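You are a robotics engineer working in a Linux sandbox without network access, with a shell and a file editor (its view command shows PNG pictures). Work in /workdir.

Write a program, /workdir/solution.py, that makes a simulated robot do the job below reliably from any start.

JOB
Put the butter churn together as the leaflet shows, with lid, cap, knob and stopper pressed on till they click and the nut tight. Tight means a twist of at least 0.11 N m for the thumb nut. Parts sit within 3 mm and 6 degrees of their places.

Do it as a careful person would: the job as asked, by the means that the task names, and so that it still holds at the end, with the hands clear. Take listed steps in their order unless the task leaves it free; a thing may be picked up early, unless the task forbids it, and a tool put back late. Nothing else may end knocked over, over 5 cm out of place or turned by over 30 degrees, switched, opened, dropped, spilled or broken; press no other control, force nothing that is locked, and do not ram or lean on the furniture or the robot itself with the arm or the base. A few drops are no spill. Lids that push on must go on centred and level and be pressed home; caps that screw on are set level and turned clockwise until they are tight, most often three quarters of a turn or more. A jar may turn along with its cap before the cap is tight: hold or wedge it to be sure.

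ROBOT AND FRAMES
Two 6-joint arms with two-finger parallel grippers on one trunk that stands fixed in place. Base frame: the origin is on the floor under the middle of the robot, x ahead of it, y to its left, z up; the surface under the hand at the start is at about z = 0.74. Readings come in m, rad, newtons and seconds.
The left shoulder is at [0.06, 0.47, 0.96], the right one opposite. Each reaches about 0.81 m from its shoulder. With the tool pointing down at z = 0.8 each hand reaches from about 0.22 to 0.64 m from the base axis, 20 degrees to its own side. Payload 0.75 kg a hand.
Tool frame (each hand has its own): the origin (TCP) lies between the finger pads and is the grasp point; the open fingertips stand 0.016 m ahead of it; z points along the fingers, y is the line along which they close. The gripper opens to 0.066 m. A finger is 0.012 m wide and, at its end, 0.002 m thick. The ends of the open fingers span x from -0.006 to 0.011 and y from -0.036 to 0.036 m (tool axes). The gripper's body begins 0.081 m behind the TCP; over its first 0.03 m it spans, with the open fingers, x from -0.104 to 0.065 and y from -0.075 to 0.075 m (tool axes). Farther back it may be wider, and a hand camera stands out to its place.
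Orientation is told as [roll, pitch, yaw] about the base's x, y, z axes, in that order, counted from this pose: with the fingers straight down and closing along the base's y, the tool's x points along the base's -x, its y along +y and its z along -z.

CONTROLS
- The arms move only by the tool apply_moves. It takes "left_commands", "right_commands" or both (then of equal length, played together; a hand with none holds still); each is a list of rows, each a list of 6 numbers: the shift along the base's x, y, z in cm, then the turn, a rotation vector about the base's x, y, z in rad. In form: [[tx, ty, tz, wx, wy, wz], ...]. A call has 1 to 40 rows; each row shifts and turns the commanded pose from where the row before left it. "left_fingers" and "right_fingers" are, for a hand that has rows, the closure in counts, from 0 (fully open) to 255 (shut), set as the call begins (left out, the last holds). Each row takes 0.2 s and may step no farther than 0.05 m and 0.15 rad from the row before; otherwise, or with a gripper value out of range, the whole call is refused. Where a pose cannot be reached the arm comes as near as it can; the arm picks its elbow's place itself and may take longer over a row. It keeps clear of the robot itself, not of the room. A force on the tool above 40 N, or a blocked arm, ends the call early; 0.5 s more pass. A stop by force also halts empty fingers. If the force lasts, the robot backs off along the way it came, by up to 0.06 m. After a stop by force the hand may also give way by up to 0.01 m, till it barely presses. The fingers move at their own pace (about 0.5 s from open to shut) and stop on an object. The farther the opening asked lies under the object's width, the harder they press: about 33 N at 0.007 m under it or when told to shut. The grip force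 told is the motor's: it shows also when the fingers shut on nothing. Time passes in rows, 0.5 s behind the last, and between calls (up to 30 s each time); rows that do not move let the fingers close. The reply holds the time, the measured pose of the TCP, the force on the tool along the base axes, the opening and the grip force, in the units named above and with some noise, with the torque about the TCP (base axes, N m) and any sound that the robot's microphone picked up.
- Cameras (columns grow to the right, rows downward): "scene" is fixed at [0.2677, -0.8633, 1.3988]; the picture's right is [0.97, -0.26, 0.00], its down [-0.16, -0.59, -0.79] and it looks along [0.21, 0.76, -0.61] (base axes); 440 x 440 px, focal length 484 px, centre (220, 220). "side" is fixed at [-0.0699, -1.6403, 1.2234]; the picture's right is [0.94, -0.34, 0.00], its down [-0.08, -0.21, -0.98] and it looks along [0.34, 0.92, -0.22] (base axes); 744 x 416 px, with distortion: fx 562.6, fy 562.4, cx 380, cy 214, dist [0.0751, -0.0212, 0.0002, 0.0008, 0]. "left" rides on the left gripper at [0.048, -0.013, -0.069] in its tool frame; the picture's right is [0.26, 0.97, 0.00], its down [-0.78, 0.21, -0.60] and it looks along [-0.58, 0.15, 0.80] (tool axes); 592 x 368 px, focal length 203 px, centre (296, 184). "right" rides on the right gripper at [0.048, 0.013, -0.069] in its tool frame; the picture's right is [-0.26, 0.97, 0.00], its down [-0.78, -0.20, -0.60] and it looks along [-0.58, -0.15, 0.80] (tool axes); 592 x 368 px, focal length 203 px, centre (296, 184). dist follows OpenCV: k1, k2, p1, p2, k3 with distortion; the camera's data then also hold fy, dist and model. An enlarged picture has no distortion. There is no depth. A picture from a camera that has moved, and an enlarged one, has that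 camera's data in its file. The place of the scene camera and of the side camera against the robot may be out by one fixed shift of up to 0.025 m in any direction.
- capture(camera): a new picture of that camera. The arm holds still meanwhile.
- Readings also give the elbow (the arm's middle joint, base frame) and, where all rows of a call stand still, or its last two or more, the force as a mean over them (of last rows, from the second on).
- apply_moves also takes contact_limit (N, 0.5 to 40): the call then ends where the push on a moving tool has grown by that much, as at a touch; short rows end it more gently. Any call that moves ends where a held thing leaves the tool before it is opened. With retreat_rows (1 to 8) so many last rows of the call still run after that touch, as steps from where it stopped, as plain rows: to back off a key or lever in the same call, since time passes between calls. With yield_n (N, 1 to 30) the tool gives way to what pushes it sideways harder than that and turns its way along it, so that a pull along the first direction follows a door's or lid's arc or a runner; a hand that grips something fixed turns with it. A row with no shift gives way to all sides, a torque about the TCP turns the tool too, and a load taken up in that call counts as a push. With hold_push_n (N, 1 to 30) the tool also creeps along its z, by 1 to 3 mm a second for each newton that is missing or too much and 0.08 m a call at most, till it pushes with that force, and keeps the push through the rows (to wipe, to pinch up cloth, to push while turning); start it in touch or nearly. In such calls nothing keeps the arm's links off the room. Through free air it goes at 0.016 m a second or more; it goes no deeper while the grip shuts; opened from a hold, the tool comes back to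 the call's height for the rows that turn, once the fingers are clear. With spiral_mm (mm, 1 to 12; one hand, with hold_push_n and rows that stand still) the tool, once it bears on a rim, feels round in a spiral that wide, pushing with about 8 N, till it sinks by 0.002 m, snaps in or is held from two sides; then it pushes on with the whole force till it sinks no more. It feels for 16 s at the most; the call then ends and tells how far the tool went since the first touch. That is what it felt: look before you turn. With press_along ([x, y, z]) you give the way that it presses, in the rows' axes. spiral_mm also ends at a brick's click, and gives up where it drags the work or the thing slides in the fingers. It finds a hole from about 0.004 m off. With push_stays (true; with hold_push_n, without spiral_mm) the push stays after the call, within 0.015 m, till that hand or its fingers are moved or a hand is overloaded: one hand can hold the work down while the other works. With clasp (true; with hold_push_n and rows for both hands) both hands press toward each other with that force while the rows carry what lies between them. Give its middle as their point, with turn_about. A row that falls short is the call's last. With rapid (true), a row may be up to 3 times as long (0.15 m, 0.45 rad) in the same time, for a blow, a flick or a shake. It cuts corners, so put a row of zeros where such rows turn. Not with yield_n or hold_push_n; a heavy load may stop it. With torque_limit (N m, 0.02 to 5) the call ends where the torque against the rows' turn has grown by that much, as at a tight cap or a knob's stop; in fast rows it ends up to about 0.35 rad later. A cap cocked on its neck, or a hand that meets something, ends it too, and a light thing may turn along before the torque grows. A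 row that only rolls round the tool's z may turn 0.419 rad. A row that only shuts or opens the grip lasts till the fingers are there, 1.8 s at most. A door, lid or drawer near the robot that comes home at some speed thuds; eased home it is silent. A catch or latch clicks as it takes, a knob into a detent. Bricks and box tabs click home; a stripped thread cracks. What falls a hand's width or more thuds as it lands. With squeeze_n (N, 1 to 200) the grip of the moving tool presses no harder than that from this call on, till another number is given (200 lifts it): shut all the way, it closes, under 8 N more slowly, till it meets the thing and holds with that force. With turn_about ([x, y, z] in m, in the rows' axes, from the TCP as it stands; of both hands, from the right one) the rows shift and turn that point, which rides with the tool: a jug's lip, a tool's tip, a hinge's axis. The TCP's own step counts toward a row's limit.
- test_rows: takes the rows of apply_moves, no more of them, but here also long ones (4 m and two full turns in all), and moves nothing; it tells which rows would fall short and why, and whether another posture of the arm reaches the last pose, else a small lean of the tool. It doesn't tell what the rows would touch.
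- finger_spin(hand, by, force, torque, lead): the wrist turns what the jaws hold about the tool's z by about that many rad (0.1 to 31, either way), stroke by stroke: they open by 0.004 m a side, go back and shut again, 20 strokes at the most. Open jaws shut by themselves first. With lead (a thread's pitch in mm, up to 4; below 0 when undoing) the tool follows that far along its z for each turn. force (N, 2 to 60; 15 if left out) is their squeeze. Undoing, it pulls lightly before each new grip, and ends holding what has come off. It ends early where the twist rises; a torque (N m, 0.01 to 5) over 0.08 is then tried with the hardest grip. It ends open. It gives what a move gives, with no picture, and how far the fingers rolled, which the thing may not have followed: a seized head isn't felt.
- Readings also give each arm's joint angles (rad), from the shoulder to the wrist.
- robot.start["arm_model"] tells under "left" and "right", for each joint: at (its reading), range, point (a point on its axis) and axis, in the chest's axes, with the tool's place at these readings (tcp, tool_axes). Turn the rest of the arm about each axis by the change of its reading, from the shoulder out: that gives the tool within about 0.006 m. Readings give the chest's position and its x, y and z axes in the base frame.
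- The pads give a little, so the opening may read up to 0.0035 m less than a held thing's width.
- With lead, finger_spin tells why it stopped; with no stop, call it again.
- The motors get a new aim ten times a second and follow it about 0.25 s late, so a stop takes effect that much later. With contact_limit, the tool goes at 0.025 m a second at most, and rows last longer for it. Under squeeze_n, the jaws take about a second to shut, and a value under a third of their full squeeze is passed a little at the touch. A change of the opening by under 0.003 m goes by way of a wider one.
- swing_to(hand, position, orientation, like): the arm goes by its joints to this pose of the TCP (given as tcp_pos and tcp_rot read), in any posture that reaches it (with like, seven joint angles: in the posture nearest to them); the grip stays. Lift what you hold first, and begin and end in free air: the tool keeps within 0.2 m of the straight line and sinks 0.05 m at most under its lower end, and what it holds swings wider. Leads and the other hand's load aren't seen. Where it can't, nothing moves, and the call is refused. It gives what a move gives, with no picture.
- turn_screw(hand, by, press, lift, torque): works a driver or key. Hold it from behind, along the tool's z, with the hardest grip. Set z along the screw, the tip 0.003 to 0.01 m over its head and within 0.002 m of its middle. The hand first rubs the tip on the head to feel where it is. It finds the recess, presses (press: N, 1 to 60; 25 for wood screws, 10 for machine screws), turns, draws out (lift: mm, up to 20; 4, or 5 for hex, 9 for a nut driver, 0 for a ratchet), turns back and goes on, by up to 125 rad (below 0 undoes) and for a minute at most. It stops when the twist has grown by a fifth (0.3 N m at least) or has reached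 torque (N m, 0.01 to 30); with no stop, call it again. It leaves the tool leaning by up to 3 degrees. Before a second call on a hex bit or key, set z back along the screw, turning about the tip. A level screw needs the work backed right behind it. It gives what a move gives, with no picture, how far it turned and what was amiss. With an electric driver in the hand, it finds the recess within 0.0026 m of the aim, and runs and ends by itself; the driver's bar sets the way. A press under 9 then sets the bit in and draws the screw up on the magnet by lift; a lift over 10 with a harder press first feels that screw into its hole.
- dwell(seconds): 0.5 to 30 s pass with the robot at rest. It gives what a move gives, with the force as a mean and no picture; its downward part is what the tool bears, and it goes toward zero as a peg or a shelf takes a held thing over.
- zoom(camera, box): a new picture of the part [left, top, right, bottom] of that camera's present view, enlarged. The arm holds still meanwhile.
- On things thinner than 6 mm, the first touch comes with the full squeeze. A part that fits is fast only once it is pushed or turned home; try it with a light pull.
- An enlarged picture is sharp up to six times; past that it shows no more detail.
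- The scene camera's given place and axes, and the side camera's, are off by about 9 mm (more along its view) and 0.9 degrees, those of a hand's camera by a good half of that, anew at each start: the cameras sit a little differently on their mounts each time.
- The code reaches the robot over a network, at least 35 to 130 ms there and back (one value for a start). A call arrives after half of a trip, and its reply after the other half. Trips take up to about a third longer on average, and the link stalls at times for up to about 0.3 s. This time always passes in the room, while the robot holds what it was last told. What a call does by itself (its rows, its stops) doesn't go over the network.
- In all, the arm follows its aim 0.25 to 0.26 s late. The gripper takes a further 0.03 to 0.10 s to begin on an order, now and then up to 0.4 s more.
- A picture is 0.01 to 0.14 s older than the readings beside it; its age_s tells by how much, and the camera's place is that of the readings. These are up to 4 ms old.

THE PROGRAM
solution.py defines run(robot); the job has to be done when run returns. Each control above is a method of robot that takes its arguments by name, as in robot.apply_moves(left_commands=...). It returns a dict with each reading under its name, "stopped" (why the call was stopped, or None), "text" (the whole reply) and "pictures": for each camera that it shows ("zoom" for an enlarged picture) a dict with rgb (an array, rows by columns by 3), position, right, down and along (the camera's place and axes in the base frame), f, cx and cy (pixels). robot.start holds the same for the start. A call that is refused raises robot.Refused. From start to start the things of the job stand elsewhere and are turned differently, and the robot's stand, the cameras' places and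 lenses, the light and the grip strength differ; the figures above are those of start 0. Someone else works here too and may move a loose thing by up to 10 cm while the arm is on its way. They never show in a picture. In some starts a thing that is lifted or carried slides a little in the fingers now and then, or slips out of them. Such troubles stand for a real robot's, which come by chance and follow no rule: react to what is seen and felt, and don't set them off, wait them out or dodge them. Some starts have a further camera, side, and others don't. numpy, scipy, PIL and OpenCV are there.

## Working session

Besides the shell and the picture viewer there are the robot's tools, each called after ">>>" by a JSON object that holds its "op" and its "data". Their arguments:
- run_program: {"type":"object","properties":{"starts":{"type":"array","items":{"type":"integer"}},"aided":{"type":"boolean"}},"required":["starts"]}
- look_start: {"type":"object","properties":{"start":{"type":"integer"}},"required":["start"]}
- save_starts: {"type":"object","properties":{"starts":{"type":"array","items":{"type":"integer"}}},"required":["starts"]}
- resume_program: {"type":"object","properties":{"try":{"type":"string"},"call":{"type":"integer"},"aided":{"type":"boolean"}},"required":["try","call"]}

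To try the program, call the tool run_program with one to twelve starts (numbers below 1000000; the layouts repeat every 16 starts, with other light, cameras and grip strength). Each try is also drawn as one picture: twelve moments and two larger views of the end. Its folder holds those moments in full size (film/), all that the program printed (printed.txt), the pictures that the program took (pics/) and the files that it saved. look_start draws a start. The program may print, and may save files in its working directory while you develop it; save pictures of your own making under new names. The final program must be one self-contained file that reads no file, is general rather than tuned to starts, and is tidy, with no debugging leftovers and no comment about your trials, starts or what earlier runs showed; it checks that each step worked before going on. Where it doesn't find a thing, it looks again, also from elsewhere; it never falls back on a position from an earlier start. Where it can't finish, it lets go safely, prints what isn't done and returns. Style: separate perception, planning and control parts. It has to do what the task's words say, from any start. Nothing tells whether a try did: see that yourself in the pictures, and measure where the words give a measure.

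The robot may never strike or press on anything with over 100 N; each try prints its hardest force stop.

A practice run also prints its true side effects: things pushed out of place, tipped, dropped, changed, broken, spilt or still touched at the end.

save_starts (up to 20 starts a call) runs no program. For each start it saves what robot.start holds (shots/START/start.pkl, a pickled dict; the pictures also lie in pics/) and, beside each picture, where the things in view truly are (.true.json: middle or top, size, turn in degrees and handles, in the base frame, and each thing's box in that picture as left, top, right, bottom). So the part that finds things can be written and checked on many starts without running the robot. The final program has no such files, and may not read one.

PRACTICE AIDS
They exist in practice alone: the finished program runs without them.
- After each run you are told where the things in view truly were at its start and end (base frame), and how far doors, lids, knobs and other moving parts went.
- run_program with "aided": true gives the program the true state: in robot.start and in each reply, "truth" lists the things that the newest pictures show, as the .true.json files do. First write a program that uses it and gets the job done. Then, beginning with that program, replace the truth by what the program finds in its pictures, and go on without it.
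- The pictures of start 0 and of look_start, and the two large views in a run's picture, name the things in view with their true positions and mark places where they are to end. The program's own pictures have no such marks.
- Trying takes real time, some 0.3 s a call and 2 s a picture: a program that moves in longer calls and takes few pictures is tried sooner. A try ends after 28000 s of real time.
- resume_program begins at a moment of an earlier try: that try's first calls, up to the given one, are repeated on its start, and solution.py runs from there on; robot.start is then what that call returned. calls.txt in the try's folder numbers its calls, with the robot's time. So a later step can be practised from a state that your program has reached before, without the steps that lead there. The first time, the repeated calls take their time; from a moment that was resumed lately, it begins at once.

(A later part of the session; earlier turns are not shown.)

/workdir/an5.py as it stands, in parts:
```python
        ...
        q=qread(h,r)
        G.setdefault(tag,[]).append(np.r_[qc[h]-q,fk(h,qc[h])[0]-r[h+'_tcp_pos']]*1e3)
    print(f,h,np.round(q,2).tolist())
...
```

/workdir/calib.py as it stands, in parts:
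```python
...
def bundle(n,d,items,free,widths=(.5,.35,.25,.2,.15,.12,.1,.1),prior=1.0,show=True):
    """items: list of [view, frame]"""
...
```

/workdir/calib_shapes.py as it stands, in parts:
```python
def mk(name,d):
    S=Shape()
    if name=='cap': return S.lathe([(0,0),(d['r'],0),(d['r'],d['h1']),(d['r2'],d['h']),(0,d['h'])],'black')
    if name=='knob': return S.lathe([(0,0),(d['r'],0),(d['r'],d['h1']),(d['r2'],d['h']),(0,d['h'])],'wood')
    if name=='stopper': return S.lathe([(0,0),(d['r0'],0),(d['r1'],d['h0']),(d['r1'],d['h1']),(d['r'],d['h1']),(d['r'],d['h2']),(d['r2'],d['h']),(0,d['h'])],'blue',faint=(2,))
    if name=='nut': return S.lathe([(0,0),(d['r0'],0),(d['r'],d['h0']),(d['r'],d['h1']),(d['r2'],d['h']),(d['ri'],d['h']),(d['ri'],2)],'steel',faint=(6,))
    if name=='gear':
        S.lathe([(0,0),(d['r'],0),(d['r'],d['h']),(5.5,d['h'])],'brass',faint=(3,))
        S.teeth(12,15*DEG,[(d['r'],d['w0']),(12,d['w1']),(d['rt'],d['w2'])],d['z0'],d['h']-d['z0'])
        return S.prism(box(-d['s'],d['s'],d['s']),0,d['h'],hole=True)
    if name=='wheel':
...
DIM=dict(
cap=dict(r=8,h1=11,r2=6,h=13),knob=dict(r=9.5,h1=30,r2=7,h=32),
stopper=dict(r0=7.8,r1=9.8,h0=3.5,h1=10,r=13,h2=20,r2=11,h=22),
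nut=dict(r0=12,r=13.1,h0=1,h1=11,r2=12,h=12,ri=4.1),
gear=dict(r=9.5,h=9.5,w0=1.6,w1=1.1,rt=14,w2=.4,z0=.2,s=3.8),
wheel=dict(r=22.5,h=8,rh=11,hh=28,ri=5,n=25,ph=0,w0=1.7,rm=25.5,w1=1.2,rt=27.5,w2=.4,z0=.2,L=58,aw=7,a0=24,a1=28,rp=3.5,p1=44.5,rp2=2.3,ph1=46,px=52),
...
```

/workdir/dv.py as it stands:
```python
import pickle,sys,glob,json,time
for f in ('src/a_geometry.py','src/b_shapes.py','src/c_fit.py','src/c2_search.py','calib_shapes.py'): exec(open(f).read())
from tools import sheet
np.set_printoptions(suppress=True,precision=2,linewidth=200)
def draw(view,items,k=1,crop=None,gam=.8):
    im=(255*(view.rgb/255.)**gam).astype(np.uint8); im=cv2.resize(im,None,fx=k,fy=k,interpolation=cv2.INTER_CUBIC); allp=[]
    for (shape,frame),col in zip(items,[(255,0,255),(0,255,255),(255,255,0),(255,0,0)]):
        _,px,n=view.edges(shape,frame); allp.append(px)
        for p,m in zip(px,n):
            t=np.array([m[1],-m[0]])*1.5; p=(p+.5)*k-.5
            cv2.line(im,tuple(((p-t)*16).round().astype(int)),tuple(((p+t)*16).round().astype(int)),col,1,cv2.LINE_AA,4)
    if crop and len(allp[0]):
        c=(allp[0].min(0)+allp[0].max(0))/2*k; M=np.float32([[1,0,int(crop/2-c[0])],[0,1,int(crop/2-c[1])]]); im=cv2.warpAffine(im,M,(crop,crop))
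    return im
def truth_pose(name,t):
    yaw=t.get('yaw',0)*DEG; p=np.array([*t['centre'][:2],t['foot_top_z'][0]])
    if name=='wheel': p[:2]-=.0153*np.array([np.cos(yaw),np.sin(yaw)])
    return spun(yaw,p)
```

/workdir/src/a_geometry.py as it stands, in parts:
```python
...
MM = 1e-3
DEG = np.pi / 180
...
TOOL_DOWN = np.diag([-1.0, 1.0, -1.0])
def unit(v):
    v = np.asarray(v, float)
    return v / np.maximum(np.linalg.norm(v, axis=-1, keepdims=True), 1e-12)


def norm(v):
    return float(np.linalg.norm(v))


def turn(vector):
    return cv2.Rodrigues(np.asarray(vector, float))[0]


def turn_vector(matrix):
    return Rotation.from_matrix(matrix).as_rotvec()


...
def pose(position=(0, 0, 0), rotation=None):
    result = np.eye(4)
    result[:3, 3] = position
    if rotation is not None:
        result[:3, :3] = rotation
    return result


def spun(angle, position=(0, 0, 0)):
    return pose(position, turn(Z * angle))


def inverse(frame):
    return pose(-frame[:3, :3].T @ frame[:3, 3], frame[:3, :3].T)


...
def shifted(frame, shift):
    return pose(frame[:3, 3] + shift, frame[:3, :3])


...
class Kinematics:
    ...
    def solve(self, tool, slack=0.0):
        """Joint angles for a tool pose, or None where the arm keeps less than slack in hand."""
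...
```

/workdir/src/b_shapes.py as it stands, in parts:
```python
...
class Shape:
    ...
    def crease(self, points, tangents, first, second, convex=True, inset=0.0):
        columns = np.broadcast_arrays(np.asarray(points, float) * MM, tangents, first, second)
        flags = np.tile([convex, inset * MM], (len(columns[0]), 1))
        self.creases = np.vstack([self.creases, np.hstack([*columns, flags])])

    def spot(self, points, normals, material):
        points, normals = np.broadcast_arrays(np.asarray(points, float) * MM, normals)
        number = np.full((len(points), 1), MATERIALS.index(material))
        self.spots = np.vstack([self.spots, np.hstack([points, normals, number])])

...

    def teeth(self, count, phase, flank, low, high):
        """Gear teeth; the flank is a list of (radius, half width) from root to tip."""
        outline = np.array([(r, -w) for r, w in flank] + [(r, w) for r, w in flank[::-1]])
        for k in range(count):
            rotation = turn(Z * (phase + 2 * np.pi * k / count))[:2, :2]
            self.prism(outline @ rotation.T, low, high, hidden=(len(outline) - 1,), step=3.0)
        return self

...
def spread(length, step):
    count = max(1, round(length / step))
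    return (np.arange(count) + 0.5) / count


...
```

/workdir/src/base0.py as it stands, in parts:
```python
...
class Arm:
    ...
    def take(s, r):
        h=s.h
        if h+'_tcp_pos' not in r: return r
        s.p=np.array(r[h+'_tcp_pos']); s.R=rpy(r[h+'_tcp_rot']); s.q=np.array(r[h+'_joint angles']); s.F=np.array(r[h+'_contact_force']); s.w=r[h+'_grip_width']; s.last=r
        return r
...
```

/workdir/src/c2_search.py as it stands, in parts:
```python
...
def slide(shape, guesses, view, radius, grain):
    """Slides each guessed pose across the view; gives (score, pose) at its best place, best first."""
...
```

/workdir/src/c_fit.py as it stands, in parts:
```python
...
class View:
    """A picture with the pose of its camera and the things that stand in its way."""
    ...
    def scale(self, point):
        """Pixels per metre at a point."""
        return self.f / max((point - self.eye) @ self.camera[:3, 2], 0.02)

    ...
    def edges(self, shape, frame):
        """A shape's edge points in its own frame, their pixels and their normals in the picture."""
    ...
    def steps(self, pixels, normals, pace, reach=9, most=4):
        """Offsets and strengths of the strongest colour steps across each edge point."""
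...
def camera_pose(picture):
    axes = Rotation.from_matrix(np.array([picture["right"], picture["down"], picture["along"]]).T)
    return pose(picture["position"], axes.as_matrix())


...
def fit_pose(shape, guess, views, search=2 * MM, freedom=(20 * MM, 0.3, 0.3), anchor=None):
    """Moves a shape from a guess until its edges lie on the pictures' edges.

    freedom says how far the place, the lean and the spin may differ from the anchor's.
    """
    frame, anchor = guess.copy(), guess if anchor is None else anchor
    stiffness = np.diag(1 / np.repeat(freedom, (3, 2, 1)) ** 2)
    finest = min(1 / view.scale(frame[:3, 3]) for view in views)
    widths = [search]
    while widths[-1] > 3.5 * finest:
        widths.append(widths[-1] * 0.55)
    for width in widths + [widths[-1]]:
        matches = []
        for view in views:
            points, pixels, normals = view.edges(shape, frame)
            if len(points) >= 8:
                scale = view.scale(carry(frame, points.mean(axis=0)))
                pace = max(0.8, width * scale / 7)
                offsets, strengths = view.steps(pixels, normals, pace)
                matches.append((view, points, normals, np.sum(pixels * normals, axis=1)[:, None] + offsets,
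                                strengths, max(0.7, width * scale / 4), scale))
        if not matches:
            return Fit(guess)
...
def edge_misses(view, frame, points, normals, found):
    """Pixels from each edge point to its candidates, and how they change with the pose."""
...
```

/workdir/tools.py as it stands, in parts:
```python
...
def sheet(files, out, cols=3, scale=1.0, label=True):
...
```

```bash
cd /workdir && cat > tmp/t2.py <<'E'
exec(open('calib.py').read())
K=pickle.load(open('tmp/fits.pkl','rb'))
DIM['wheel'].update(n=26,r=23.5,rm=26,rt=28,w0=1.5,w1=1.1,px=52)
DIM['paddle'].update(r=4.8,h1=130,s=3.4,h2=140,rp=2.4,b0=24,b1=50,b2=56,b3=83)
ims=[]
def items(n,th):
    S=mk(n,DIM[n]); out=[]
    for s,m,v,F in K:
        if m!=n: continue
        view=View(v['pics'][1]); G=truth_pose(n,v['truth'])
        g=[shifted(G@spun(a),(G[:3,3]-view.eye)*k) for k in (-.08,-.04,0,.04,.08) for a in ((-.04,0,.04) if n in('gear','wheel','lid') else (0,))]
        R=slide(S,g,view,.025,min(max(v['truth']['size'])/60,.0008))
        f=max((fit_pose(S,r[1],[view],search=w*MM,freedom=(.02,.05,.3)) for r in R[:4]+[(0,F)] for w in (1.2,2.5)),key=lambda f:f.score)
        if f.score>th: out.append([view,f.frame])
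    return out
for n,th,free in [('wheel',.3,['r','h','rh','hh','ri','w0','w1','w2','L','aw','a0','a1','rp','p1','rp2','ph1','px']),('lid',.4,['rb','rbi','rf','hf','rfi','fx','rs','hs','px','rp','hp','rt','ht1','rt2','ht']),('stopper',.4,['h1','h2','r2']),('jar',.2,['h','ri','ro','rr','rs','hs','rf','rh','hf']),('paddle',.4,['r','h1','s','h2','rp','h3','rp2','h','b0','b1','b2','bi','bw'])]:
    it=items(n,th); d=bundle(n,DIM[n],it,free,widths=(1,.8,.6,.5,.5,.35,.35,.25,.2,.2,.15,.15,.12,.12))
    for v,F in it[:3]: ims.append(draw(v,[(mk(n,d),F)],1.3,480))
sheet(ims,'tmp/a.png',4,1)
E
python3 tmp/t2.py
```

```text
wheel [0.7  0.69 0.69 0.66 0.6  0.59 0.58 0.54 0.38 0.68 0.64 0.62] 
   r=23.62±0.02, h=9.39±0.10, rh=11.07±0.01, hh=30.21±0.11, ri=5.35±0.01, w0=1.15±0.05, w1=1.35±0.04, w2=0.25±0.03, L=58.40±0.06, aw=6.96±0.01, a0=26.91±0.14, a1=28.84±0.12, rp=2.91±0.01, p1=45.28±0.13, rp2=2.59±0.02, ph1=45.35±0.13, px=51.01±0.04
lid [0.71 0.73 0.74] 
   rb=11.52±0.03, rbi=5.37±0.04, rf=13.99±0.03, hf=25.81±0.14, rfi=10.52±0.03, fx=-34.00±0.05, rs=11.23±0.03, hs=16.73±0.17, px=38.14±0.04, rp=4.88±0.02, hp=47.72±0.19, rt=4.00±0.03, ht1=54.07±0.23, rt2=3.03±0.03, ht=57.54±0.19
stopper [0.62 0.65 0.64 0.57 0.56 0.59 0.51 0.58 0.56 0.55] 
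   h1=9.94±0.03, h2=19.74±0.02, r2=10.96±0.01
jar [0.8  0.52 0.54 0.56] 
   h=129.76±0.17, ri=52.35±0.02, ro=54.12±0.04, rr=42.27±0.03, rs=11.04±0.01, hs=24.67±0.08, rf=8.35±0.02, rh=4.60±1.00, hf=19.00±1.00
paddle [0.54 0.49 0.61 0.55 0.6  0.55 0.53 0.53 0.66] 
   r=5.04±0.01, h1=127.53±0.12, s=3.21±0.01, h2=136.66±0.13, rp=2.56±0.01, h3=143.39±0.13, rp2=1.73±0.01, h=145.25±0.13, b0=23.20±0.38, b1=49.53±0.18, b2=56.25±0.17, bi=6.01±0.03, bw=2.75±0.01
```

View /workdir/tmp/a.png

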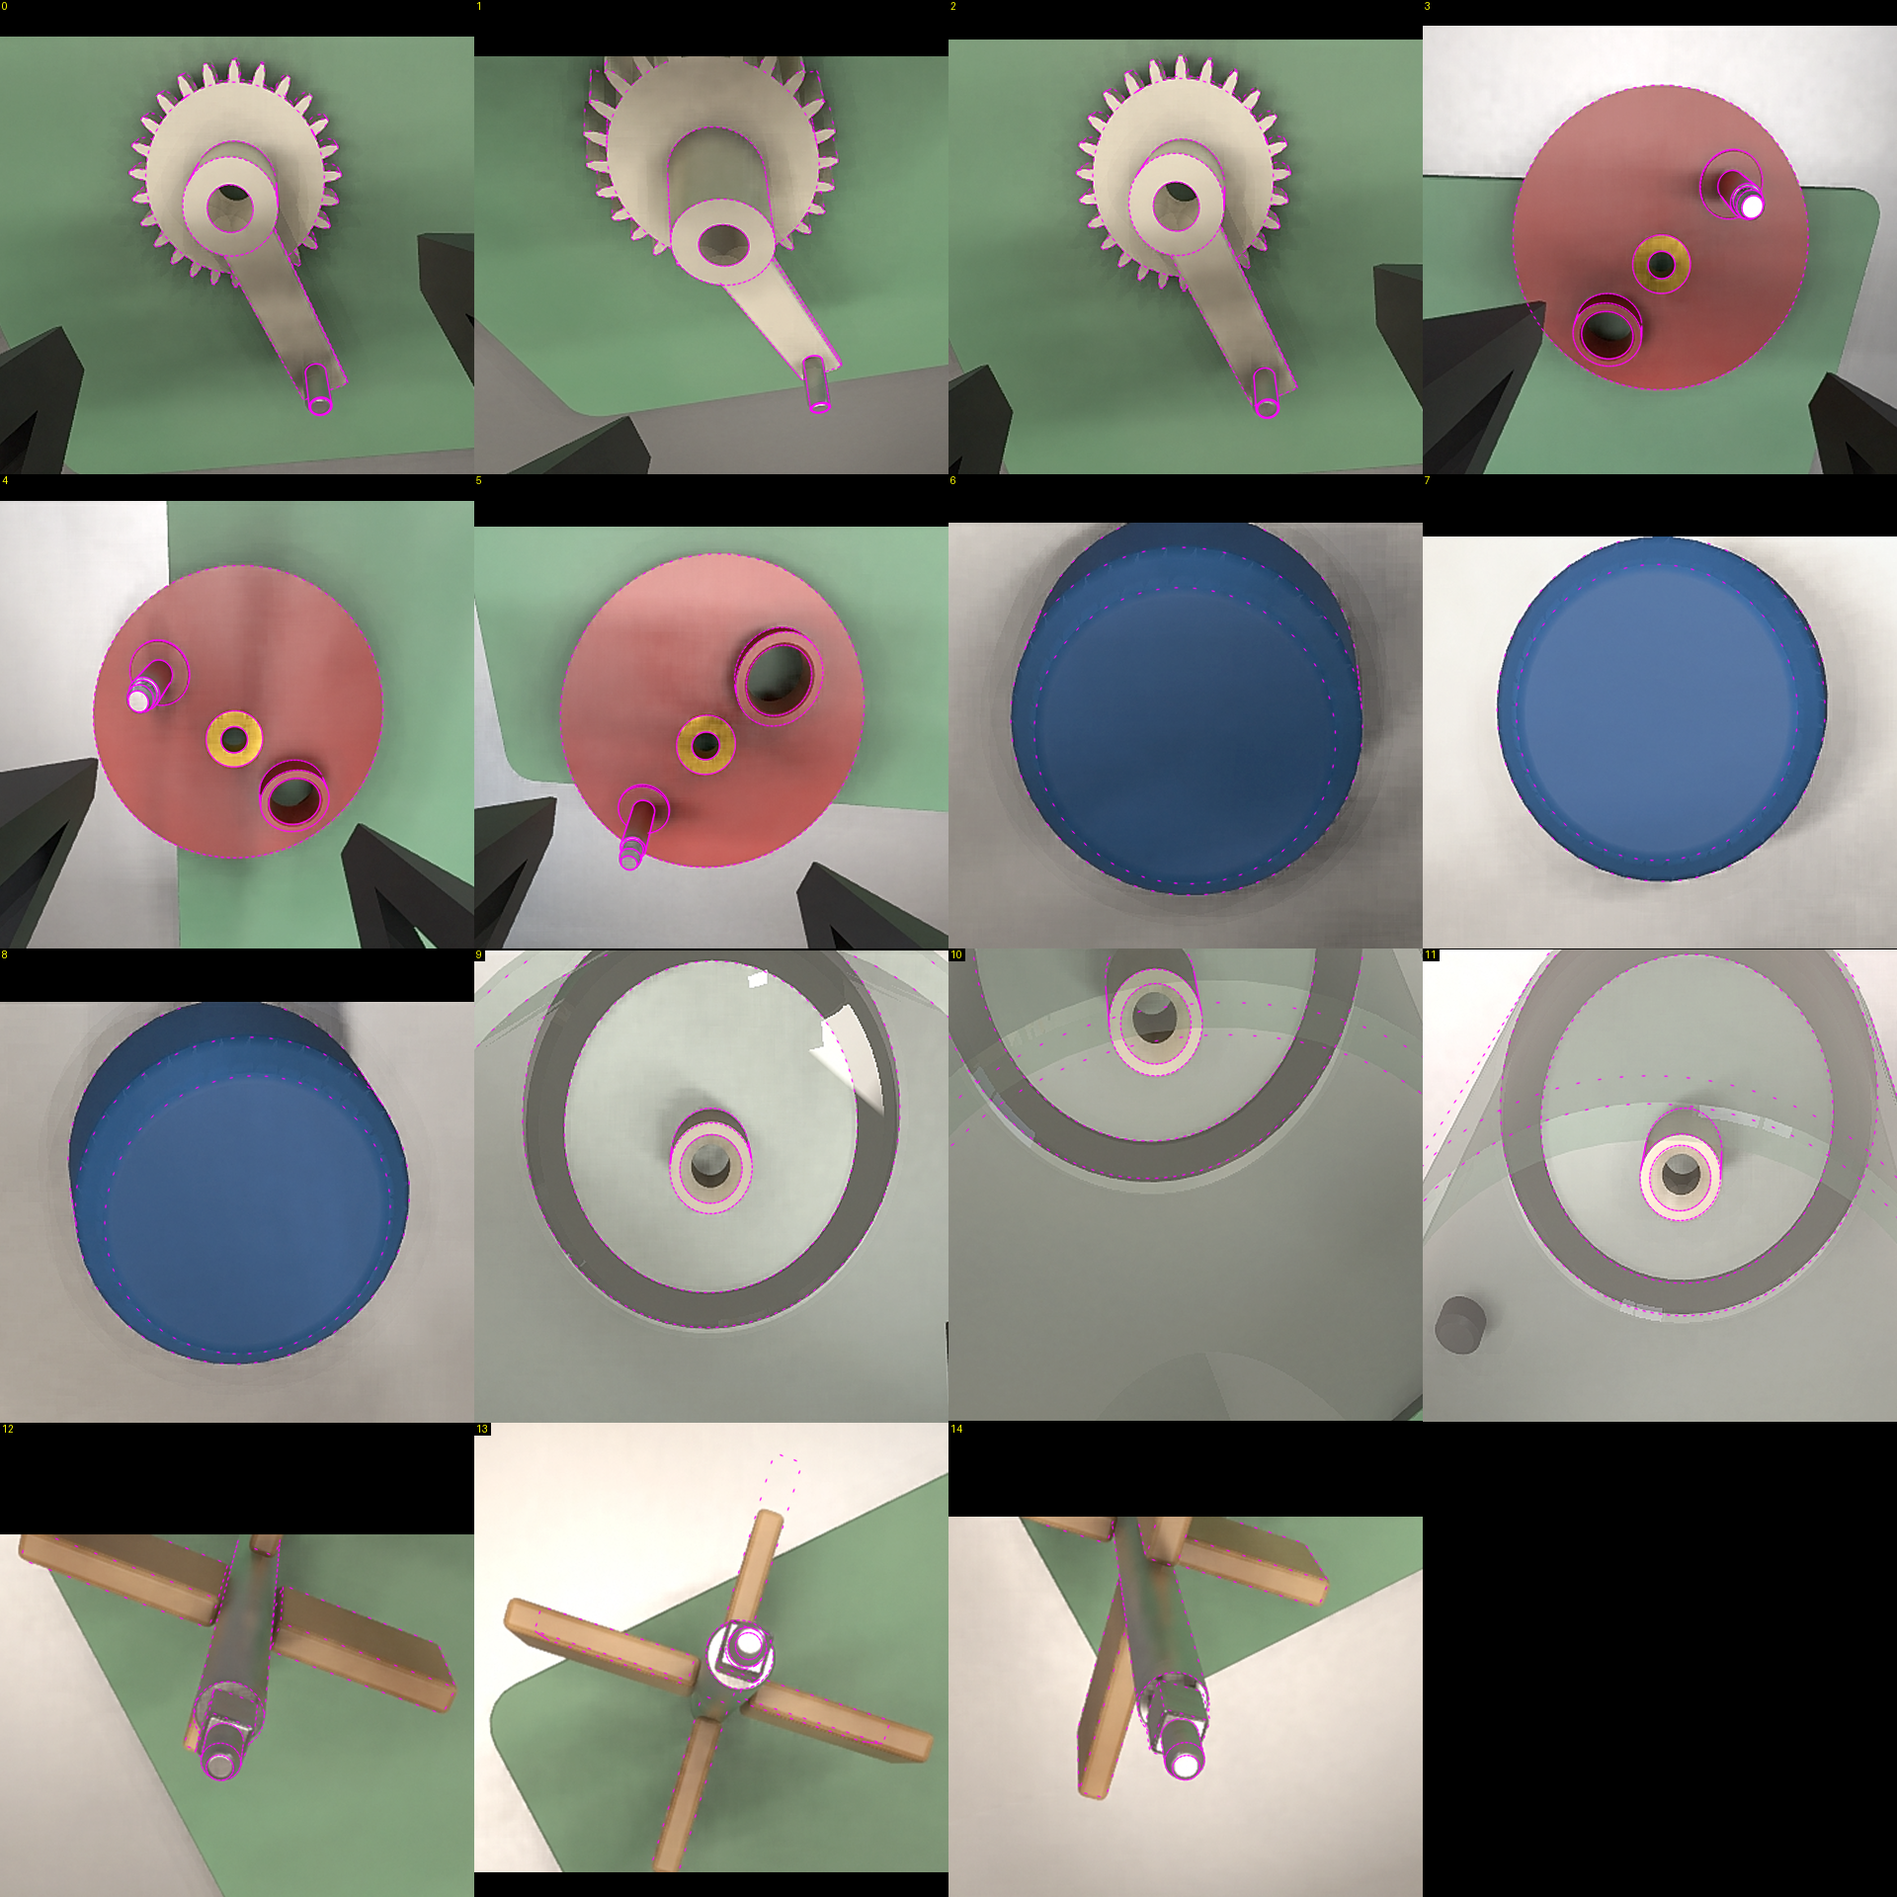

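```bash
cd /workdir && cat > tmp/t1.py <<'E'
exec(open('dv.py').read())
ims=[]
for s in (0,11):
  V=pickle.load(open(f'runs/011_start{s}/views.pkl','rb'))
  for i in (0,1,2,3,4,6):
    print(V[i]['w'])
    ims.append((255*(V[i]['pics'][0 if s==0 else 1]['rgb']/255.)**.55).astype(np.uint8))
sheet(ims,'tmp/a.png',3,1)
E
python3 tmp/t1.py
```

```text
0.066
0.0401
0.0201
0.0079
0.066
0.0201
0.0659
0.0399
0.0199
0.0078
0.0657
0.0203
```

View /workdir/tmp/a.png

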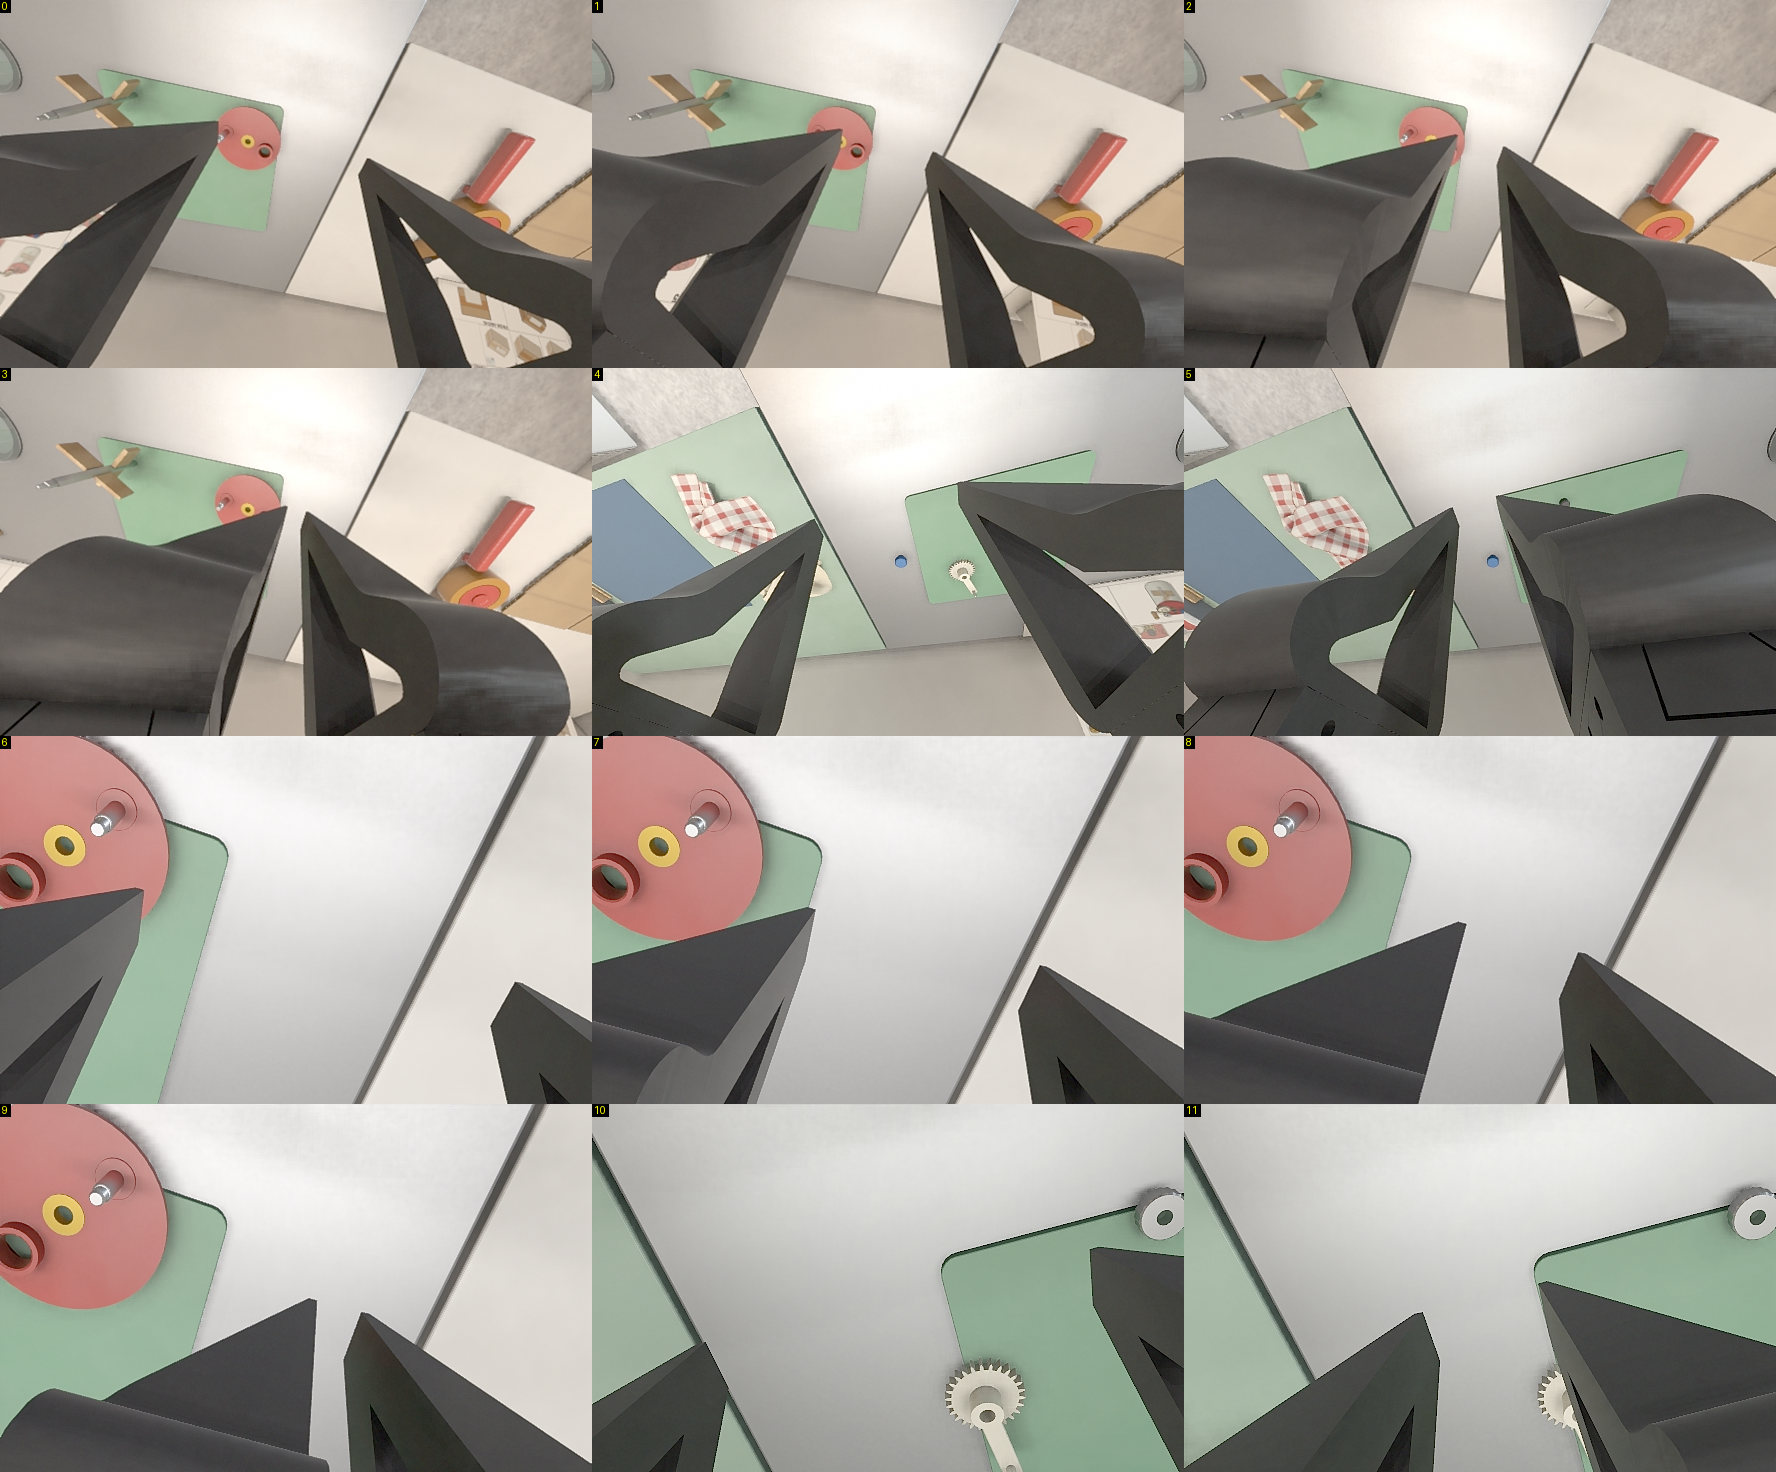

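```bash
cd /workdir && python3 - <<'E'
s=open('src/b_shapes.py').read()
s=s.replace('''    def teeth(self''','''    def taper(self, near, far, material=None, step=1.5):
        """A block between two rings of corners; of the far ring's own edges none is drawn."""
        near, far = np.array(near, float), np.array(far, float)
        middle = np.mean([near, far], axis=(0, 1))

        def outward(a, b, c):
            normal = unit(np.cross(b - a, c - a))
            return normal * np.sign(normal @ (a - middle))

        following = np.roll(near, -1, axis=0)
        faces = [outward(*corners) for corners in zip(near, following, far)]
        end = outward(*near[:3])
        for k, face in enumerate(faces):
            for goal, neighbour in ((following[k], end), (far[k], faces[k - 1])):
                edge = goal - near[k]
                self.crease(near[k] + spread(norm(edge), step)[:, None] * edge, unit(edge), face, neighbour)
        if material:
            self.spot((near + following + far + np.roll(far, -1, axis=0)) / 4, np.array(faces), material)
        return self.solid(np.vstack([near, far]))

    def solid(self, corners):
        planes = np.unique(ConvexHull(corners).equations.round(5), axis=0)
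        self.blocks.append(np.c_[planes[:, :3], (-planes[:, 3] - 0.12) * MM])
        return self

    def teeth(self''')
open('src/b_shapes.py','w').write(s)
s=open('src/c_fit.py').read()
s=s.replace('''    freedom says how far the place, the lean and the spin may differ from the anchor's.
    """
''','''    freedom says how far the place, the lean and the spin may differ from the anchor's.
    A thing that changes between the views has a list of shapes.
    """
    shapes = shape if isinstance(shape, list) else [shape] * len(views)
''').replace('''        for view in views:
            points, pixels, normals = view.edges(shape, frame)''','''        for view, shown in zip(views, shapes):
            points, pixels, normals = view.edges(shown, frame)''')
open('src/c_fit.py','w').write(s)
s=open('calib_shapes.py').read()
s=s.replace('''    if name=='cap':''','''    if name=='jaws':
        for side in (-1,1):
            def ring(z,a,b,i,o): return [(x,side*(d['w']/2+y),z) for x,y in ((a,i),(a,o),(-b,o),(-b,i))]
            S.taper(ring(16,d['a0'],d['b0'],d['i0'],d['o0']),ring(-22,d['a1'],d['b1'],d['i1'],d['o1']),'black')
        return S
    if name=='cap':''',1)
s+="\nDIM['jaws']=dict(w=66,a0=6,b0=6,i0=0,o0=2,a1=17,b1=17,i1=3,o1=16)\n"
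open('calib_shapes.py','w').write(s)
E
cat > tmp/t2.py <<'E'
exec(open('dv.py').read())
from scipy.optimize import least_squares
# hand-picked corners -> via silhouettes: first look at nominal overlay
ims=[]
for s in (0,11):
  V=pickle.load(open(f'runs/011_start{s}/views.pkl','rb'))
  for h in (0,4):
    vs=[];Ss=[]
    for i in range(h,h+4):
        for p in V[i]['pics']:
            vs.append(View(p,inverse(V[i]['tool'])@camera_pose(p))); Ss.append(mk('jaws',{**DIM['jaws'],'w':V[i]['w']*1e3}))
    R=slide(Ss[0],[pose(Z*k+X*-k*.5) for k in (-.008,-.004,0,.004,.008)],vs[0],.012,.0005)
    F=fit_pose(Ss,R[0][1],vs,3*MM,(.006,.01,.01),anchor=pose())
    print(R[0][0],F.score,F.frame[:3,3]*1e3,turn_vector(F.frame[:3,:3])/DEG)
    for k in (0,4,3): ims.append(draw(vs[k],[(Ss[k],F.frame)],1,None,.5))
sheet(ims,'tmp/a.png',3,1)
E
python3 tmp/t2.py
```

```text
0.8066899063491821 0.5760941103684218 [ 5.7  -3.02 -3.01] [-0.73  3.26 -0.32]
0.8205983066368103 0.6027901468506492 [ 7.42  1.46 -3.2 ] [1.33 3.09 0.28]
0.7923990685081481 0.6536217654940744 [-2.93  7.43  9.31] [-0.89  3.37 -0.26]
0.7628010281085968 0.6246021591538293 [-1.81  0.65  4.89] [0.62 2.74 0.17]
```

View /workdir/tmp/a.png

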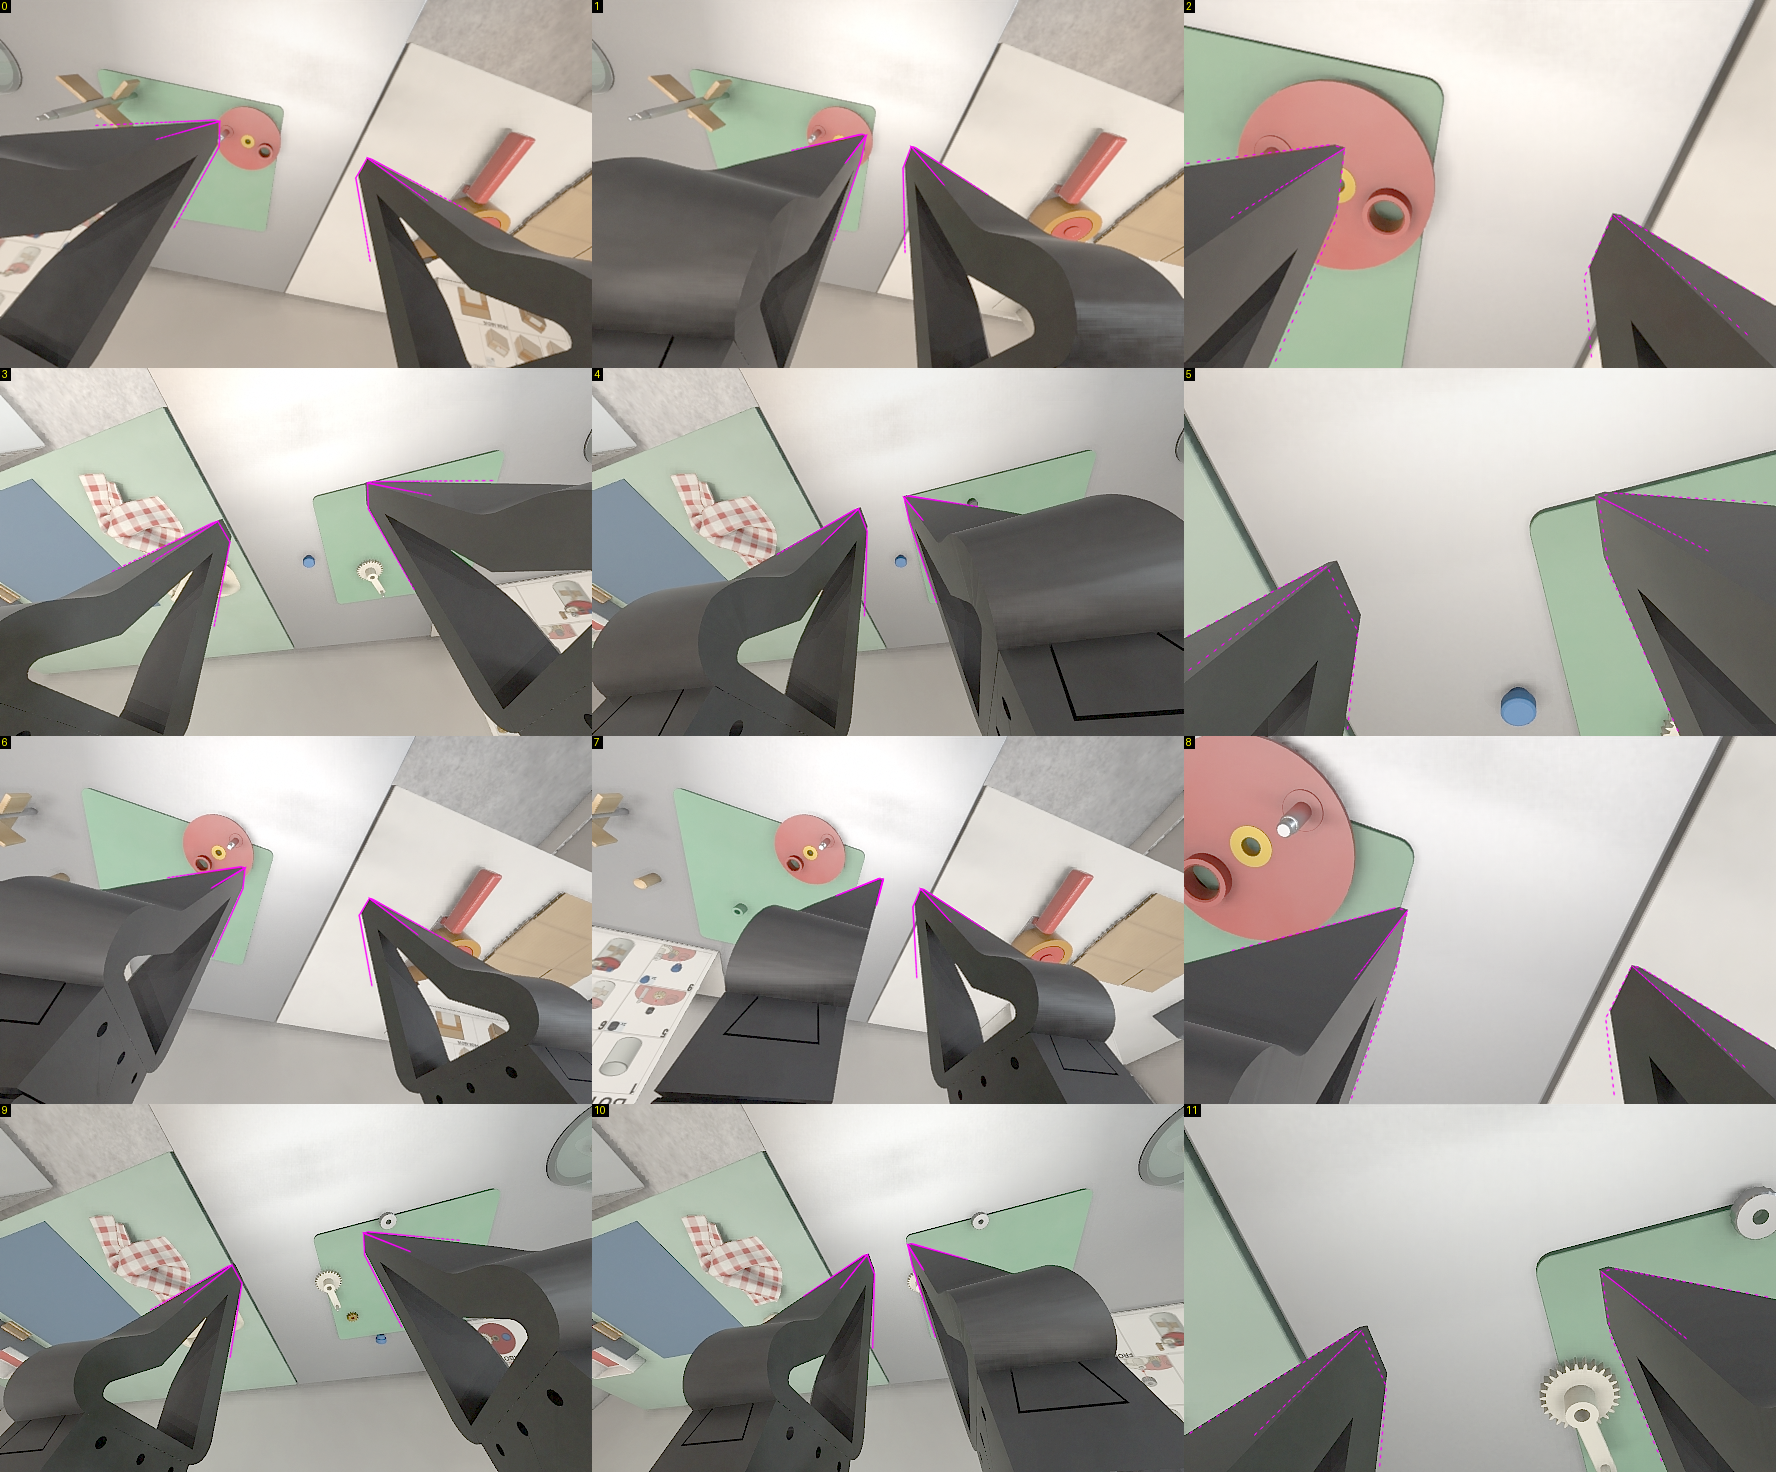

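```bash
cd /workdir && cat > tmp/t2.py <<'E'
exec(open('calib.py').read())
def toolpose(r,h): return pose(r[h+'_tcp_pos'],Rotation.from_euler('xyz',r[h+'_tcp_rot']).as_matrix()@TOOL_DOWN)
groups=[]
for s in (0,11,13,6):
  V=pickle.load(open(f'runs/011_start{s}/views.pkl','rb'))
  for h in (0,4):
    groups.append([[(View(p,inverse(V[i]['tool'])@camera_pose(p)),V[i]['w']*1e3) for i in range(h,h+4) for p in V[i]['pics']],None])
for s in range(16):
    if s in (0,11,13,6): continue
    st=pickle.load(open(f'shots/{s}/start.pkl','rb'))
    for h in ('left','right'):
        p=st['pictures'][h]; groups.append([[(View(p,inverse(toolpose(st,h))@camera_pose(p)),st[h+'_grip_width']*1e3)],None])
print(np.array([g[0][0][0].eye*1e3 for g in groups[:8]]))
d=dict(DIM['jaws'],a1=19,b1=15,i1=4)
free=['a1','b1','i0','i1','o0','o1','b0']
def refit(first):
  for g in groups:
    Ss=[mk('jaws',{**d,'w':w}) for _,w in g[0]]; vs=[v for v,_ in g[0]]
    R=slide(Ss[0],[pose(Z*k+X*-k*.5) for k in (-.012,-.008,-.004,0,.004,.008,.012)],vs[0],.014,.0005)
    F=max((fit_pose(Ss,r[1],vs,3*MM,(.006,.01,.01),anchor=pose()) for r in R[:2]),key=lambda f:f.score); g[1]=F.frame; g.append(F.score)
refit(1)
for rnd,w in enumerate((1.5,1,1,.7,.7,.5,.5,.35,.35,.25,.2,.2,.15,.15,.12,.1,.1)):
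    N=np.eye(len(free))*.1; gg=np.zeros(len(free)); back=[]; sc=[]
    for g in groups:
        frame=g[1]; A=np.diag(1/np.array([.004]*3+[.006]*3)**2)*100; a=A@np.r_[-frame[:3,3],-turn_vector(frame[:3,:3])]; B=np.zeros((6,len(free))); ss=[]
        for view,ww in g[0]:
            S=mk('jaws',{**d,'w':ww}); pts,px,nr=view.edges(S,frame); scale=view.scale(np.zeros(3)); sig=max(.7,w*MM*scale)
            off,st=view.steps(px,nr,max(.8,sig*4/7)); found=np.sum(px*nr,1)[:,None]+off
            mis,rates=edge_misses(view,frame,pts,nr,found)
            lk=st*np.exp(-.5*(mis/sig)**2); W=lk/(lk.sum(1,keepdims=True)+.15)/sig**2; ss.append(lk.max(1).mean()); J=[]
            for k in free:
                q=mk('jaws',{**d,'w':ww,k:d[k]+.02}).creases[:,:3]; dist,j=cKDTree(q).query(pts); J.append(np.sum(rates[:,:3]*(q[j]-pts)*(dist<.045*MM)[:,None]/.02,1))
            J=np.array(J).T; ws=W.sum(1)[:,None]; wm=(W*mis).sum(1)
            A+=rates.T@(rates*ws); B+=rates.T@(J*ws); a+=rates.T@wm; N+=J.T@(J*ws); gg+=J.T@wm
        Ai=np.linalg.inv(A); N-=B.T@Ai@B; gg-=B.T@Ai@a; back.append((Ai,B,a)); sc.append(np.mean(ss))
    s=np.linalg.solve(N,gg)
    for k,v in zip(free,s): d[k]+=v
    for g,b in zip(groups,back):
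        st=b[0]@(b[2]-b[1]@s); g[1]=g[1]@pose(st[:3],turn(st[3:]))
    if rnd in (4,8): refit(0)
    print({k:round(d[k],2) for k in free},round(np.mean(sc),3))
O=np.array([np.r_[g[1][:3,3]*1e3,turn_vector(g[1][:3,:3])/DEG,s] for g,s in zip(groups,sc)]); print(O); print(O[0::2].mean(0),O[1::2].mean(0),O.std(0))
ims=[]
for g in groups[:4]:
    for k in (0,4,3): ims.append(draw(g[0][k][0],[(mk('jaws',{**d,'w':g[0][k][1]}),g[1])],1,None,.5))
sheet(ims,'tmp/a.png',3,1)
E
python3 tmp/t2.py
```

```text
[[ 48.81 -13.08 -69.28]
 [ 47.4   12.88 -69.39]
 [ 47.81 -11.44 -69.05]
 [ 47.39  12.21 -69.33]
 [ 48.34 -11.86 -69.3 ]
 [ 47.12  12.56 -69.43]
 [ 46.77 -12.78 -69.13]
 [ 48.49  12.09 -69.39]]
{'a1': np.float64(16.49), 'b1': np.float64(15.14), 'i0': np.float64(0.16), 'i1': np.float64(3.0), 'o0': np.float64(2.27), 'o1': np.float64(14.3), 'b0': np.float64(4.39)} 0.787
{'a1': np.float64(15.64), 'b1': np.float64(16.07), 'i0': np.float64(0.05), 'i1': np.float64(3.26), 'o0': np.float64(1.9), 'o1': np.float64(15.52), 'b0': np.float64(4.21)} 0.586
{'a1': np.float64(14.85), 'b1': np.float64(16.46), 'i0': np.float64(0.03), 'i1': np.float64(3.38), 'o0': np.float64(1.52), 'o1': np.float64(16.55), 'b0': np.float64(4.25)} 0.622
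{'a1': np.float64(14.14), 'b1': np.float64(16.83), 'i0': np.float64(0.01), 'i1': np.float64(3.51), 'o0': np.float64(1.44), 'o1': np.float64(17.65), 'b0': np.float64(4.26)} 0.576
{'a1': np.float64(13.78), 'b1': np.float64(17.0), 'i0': np.float64(-0.0), 'i1': np.float64(3.56), 'o0': np.float64(1.34), 'o1': np.float64(18.18), 'b0': np.float64(4.2)} 0.644
{'a1': np.float64(13.34), 'b1': np.float64(17.71), 'i0': np.float64(-0.14), 'i1': np.float64(3.72), 'o0': np.float64(1.24), 'o1': np.float64(18.75), 'b0': np.float64(4.07)} 0.904
{'a1': np.float64(13.35), 'b1': np.float64(17.64), 'i0': np.float64(-0.13), 'i1': np.float64(3.72), 'o0': np.float64(1.3), 'o1': np.float64(18.76), 'b0': np.float64(4.09)} 0.805
{'a1': np.float64(13.43), 'b1': np.float64(17.57), 'i0': np.float64(-0.1), 'i1': np.float64(3.73), 'o0': np.float64(1.44), 'o1': np.float64(18.71), 'b0': np.float64(4.0)} 0.713
{'a1': np.float64(13.45), 'b1': np.float64(17.59), 'i0': np.float64(-0.1), 'i1': np.float64(3.74), 'o0': np.float64(1.47), 'o1': np.float64(18.71), 'b0': np.float64(3.97)} 0.751
{'a1': np.float64(13.44), 'b1': np.float64(17.75), 'i0': np.float64(-0.12), 'i1': np.float64(3.78), 'o0': np.float64(1.49), 'o1': np.float64(18.74), 'b0': np.float64(3.95)} 0.863
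{'a1': np.float64(13.46), 'b1': np.float64(17.71), 'i0': np.float64(-0.11), 'i1': np.float64(3.78), 'o0': np.float64(1.53), 'o1': np.float64(18.72), 'b0': np.float64(3.95)} 0.77
{'a1': np.float64(13.47), 'b1': np.float64(17.68), 'i0': np.float64(-0.1), 'i1': np.float64(3.77), 'o0': np.float64(1.54), 'o1': np.float64(18.71), 'b0': np.float64(3.96)} 0.759
{'a1': np.float64(13.5), 'b1': np.float64(17.63), 'i0': np.float64(-0.1), 'i1': np.float64(3.76), 'o0': np.float64(1.58), 'o1': np.float64(18.67), 'b0': np.float64(3.96)} 0.745
{'a1': np.float64(13.51), 'b1': np.float64(17.61), 'i0': np.float64(-0.1), 'i1': np.float64(3.75), 'o0': np.float64(1.59), 'o1': np.float64(18.65), 'b0': np.float64(3.94)} 0.74
{'a1': np.float64(13.52), 'b1': np.float64(17.56), 'i0': np.float64(-0.1), 'i1': np.float64(3.74), 'o0': np.float64(1.6), 'o1': np.float64(18.61), 'b0': np.float64(3.94)} 0.728
{'a1': np.float64(13.53), 'b1': np.float64(17.54), 'i0': np.float64(-0.1), 'i1': np.float64(3.74), 'o0': np.float64(1.62), 'o1': np.float64(18.6), 'b0': np.float64(3.93)} 0.72
{'a1': np.float64(13.53), 'b1': np.float64(17.53), 'i0': np.float64(-0.1), 'i1': np.float64(3.73), 'o0': np.float64(1.63), 'o1': np.float64(18.59), 'b0': np.float64(3.94)} 0.723
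[[ 6.76 -2.82 -3.57 -0.04  0.1  -0.19  0.68]
 [ 7.08  1.04  0.74 -0.01 -0.06 -0.08  0.78]
 [-1.76  7.67  8.52 -0.    0.12  0.01  0.76]
 [-1.61  0.53  6.61 -0.16 -0.03 -0.09  0.69]
 [-0.87  1.68  9.09  0.02 -0.06 -0.09  0.74]
 [-2.53  0.39  2.75  0.11 -0.1   0.03  0.59]
 [ 2.79 -2.09  0.78  0.16 -0.07  0.37  0.66]
 [ 0.23 -2.86  1.66 -0.1  -0.03 -0.16  0.78]
 [ 0.47  3.02 -0.38  0.05  0.04 -0.08  0.77]
 [ 7.46  0.42 -3.35  0.02 -0.02  0.    0.82]
 [ 4.79 -3.03  1.59  0.05  0.   -0.06  0.77]
 [ 1.18 -1.76 -3.39  0.04 -0.01 -0.04  0.84]
 [ 3.68  1.46 -2.98  0.06 -0.02 -0.15  0.41]
 [-0.91  2.91  4.13  0.03  0.01 -0.06  0.79]
 [ 1.14  0.55 -0.97  0.06  0.   -0.09  0.75]
 [-0.95 -3.5   4.97 -0.02 -0.    0.    0.6 ]
 [-6.51 -1.89  2.92 -0.02 -0.    0.03  0.74]
 [-8.54 -2.84  1.29  0.02 -0.01 -0.03  0.71]
 [ 2.06 -0.58  0.97  0.08  0.02 -0.1   0.77]
 [ 5.49 -1.94 -2.6  -0.07  0.    0.14  0.74]
 [ 7.67 -3.97 -3.72 -0.1  -0.01  0.16  0.61]
 [ 1.67 -3.59  0.7  -0.04  0.    0.09  0.86]
 [-5.14 -2.27 -0.99 -0.04  0.01  0.04  0.84]
 [ 6.64  5.59 -2.39  0.04  0.01 -0.06  0.81]
 [ 6.83  1.76 -0.84  0.03 -0.01 -0.09  0.79]
 [-3.08 -2.88 -0.16 -0.01  0.    0.03  0.4 ]
 [-5.21 -0.52  3.48  0.    0.01  0.03  0.52]
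 [-0.32  6.96 -1.23  0.05 -0.   -0.11  0.82]
 [-2.85  4.62  2.44  0.01  0.04 -0.02  0.75]
 [ 1.04  7.33 -3.85  0.03  0.04 -0.07  0.7 ]
 [-0.63 -0.22 -0.13 -0.01 -0.01  0.01  0.81]
 [-4.58 -0.88  0.5  -0.01  0.01  0.01  0.85]]
[ 0.83  0.21  1.01  0.02  0.01 -0.01  0.71] [ 0.52  0.31  0.4  -0.   -0.01 -0.02  0.74] [4.31 3.27 3.35 0.06 0.04 0.11 0.11]
```

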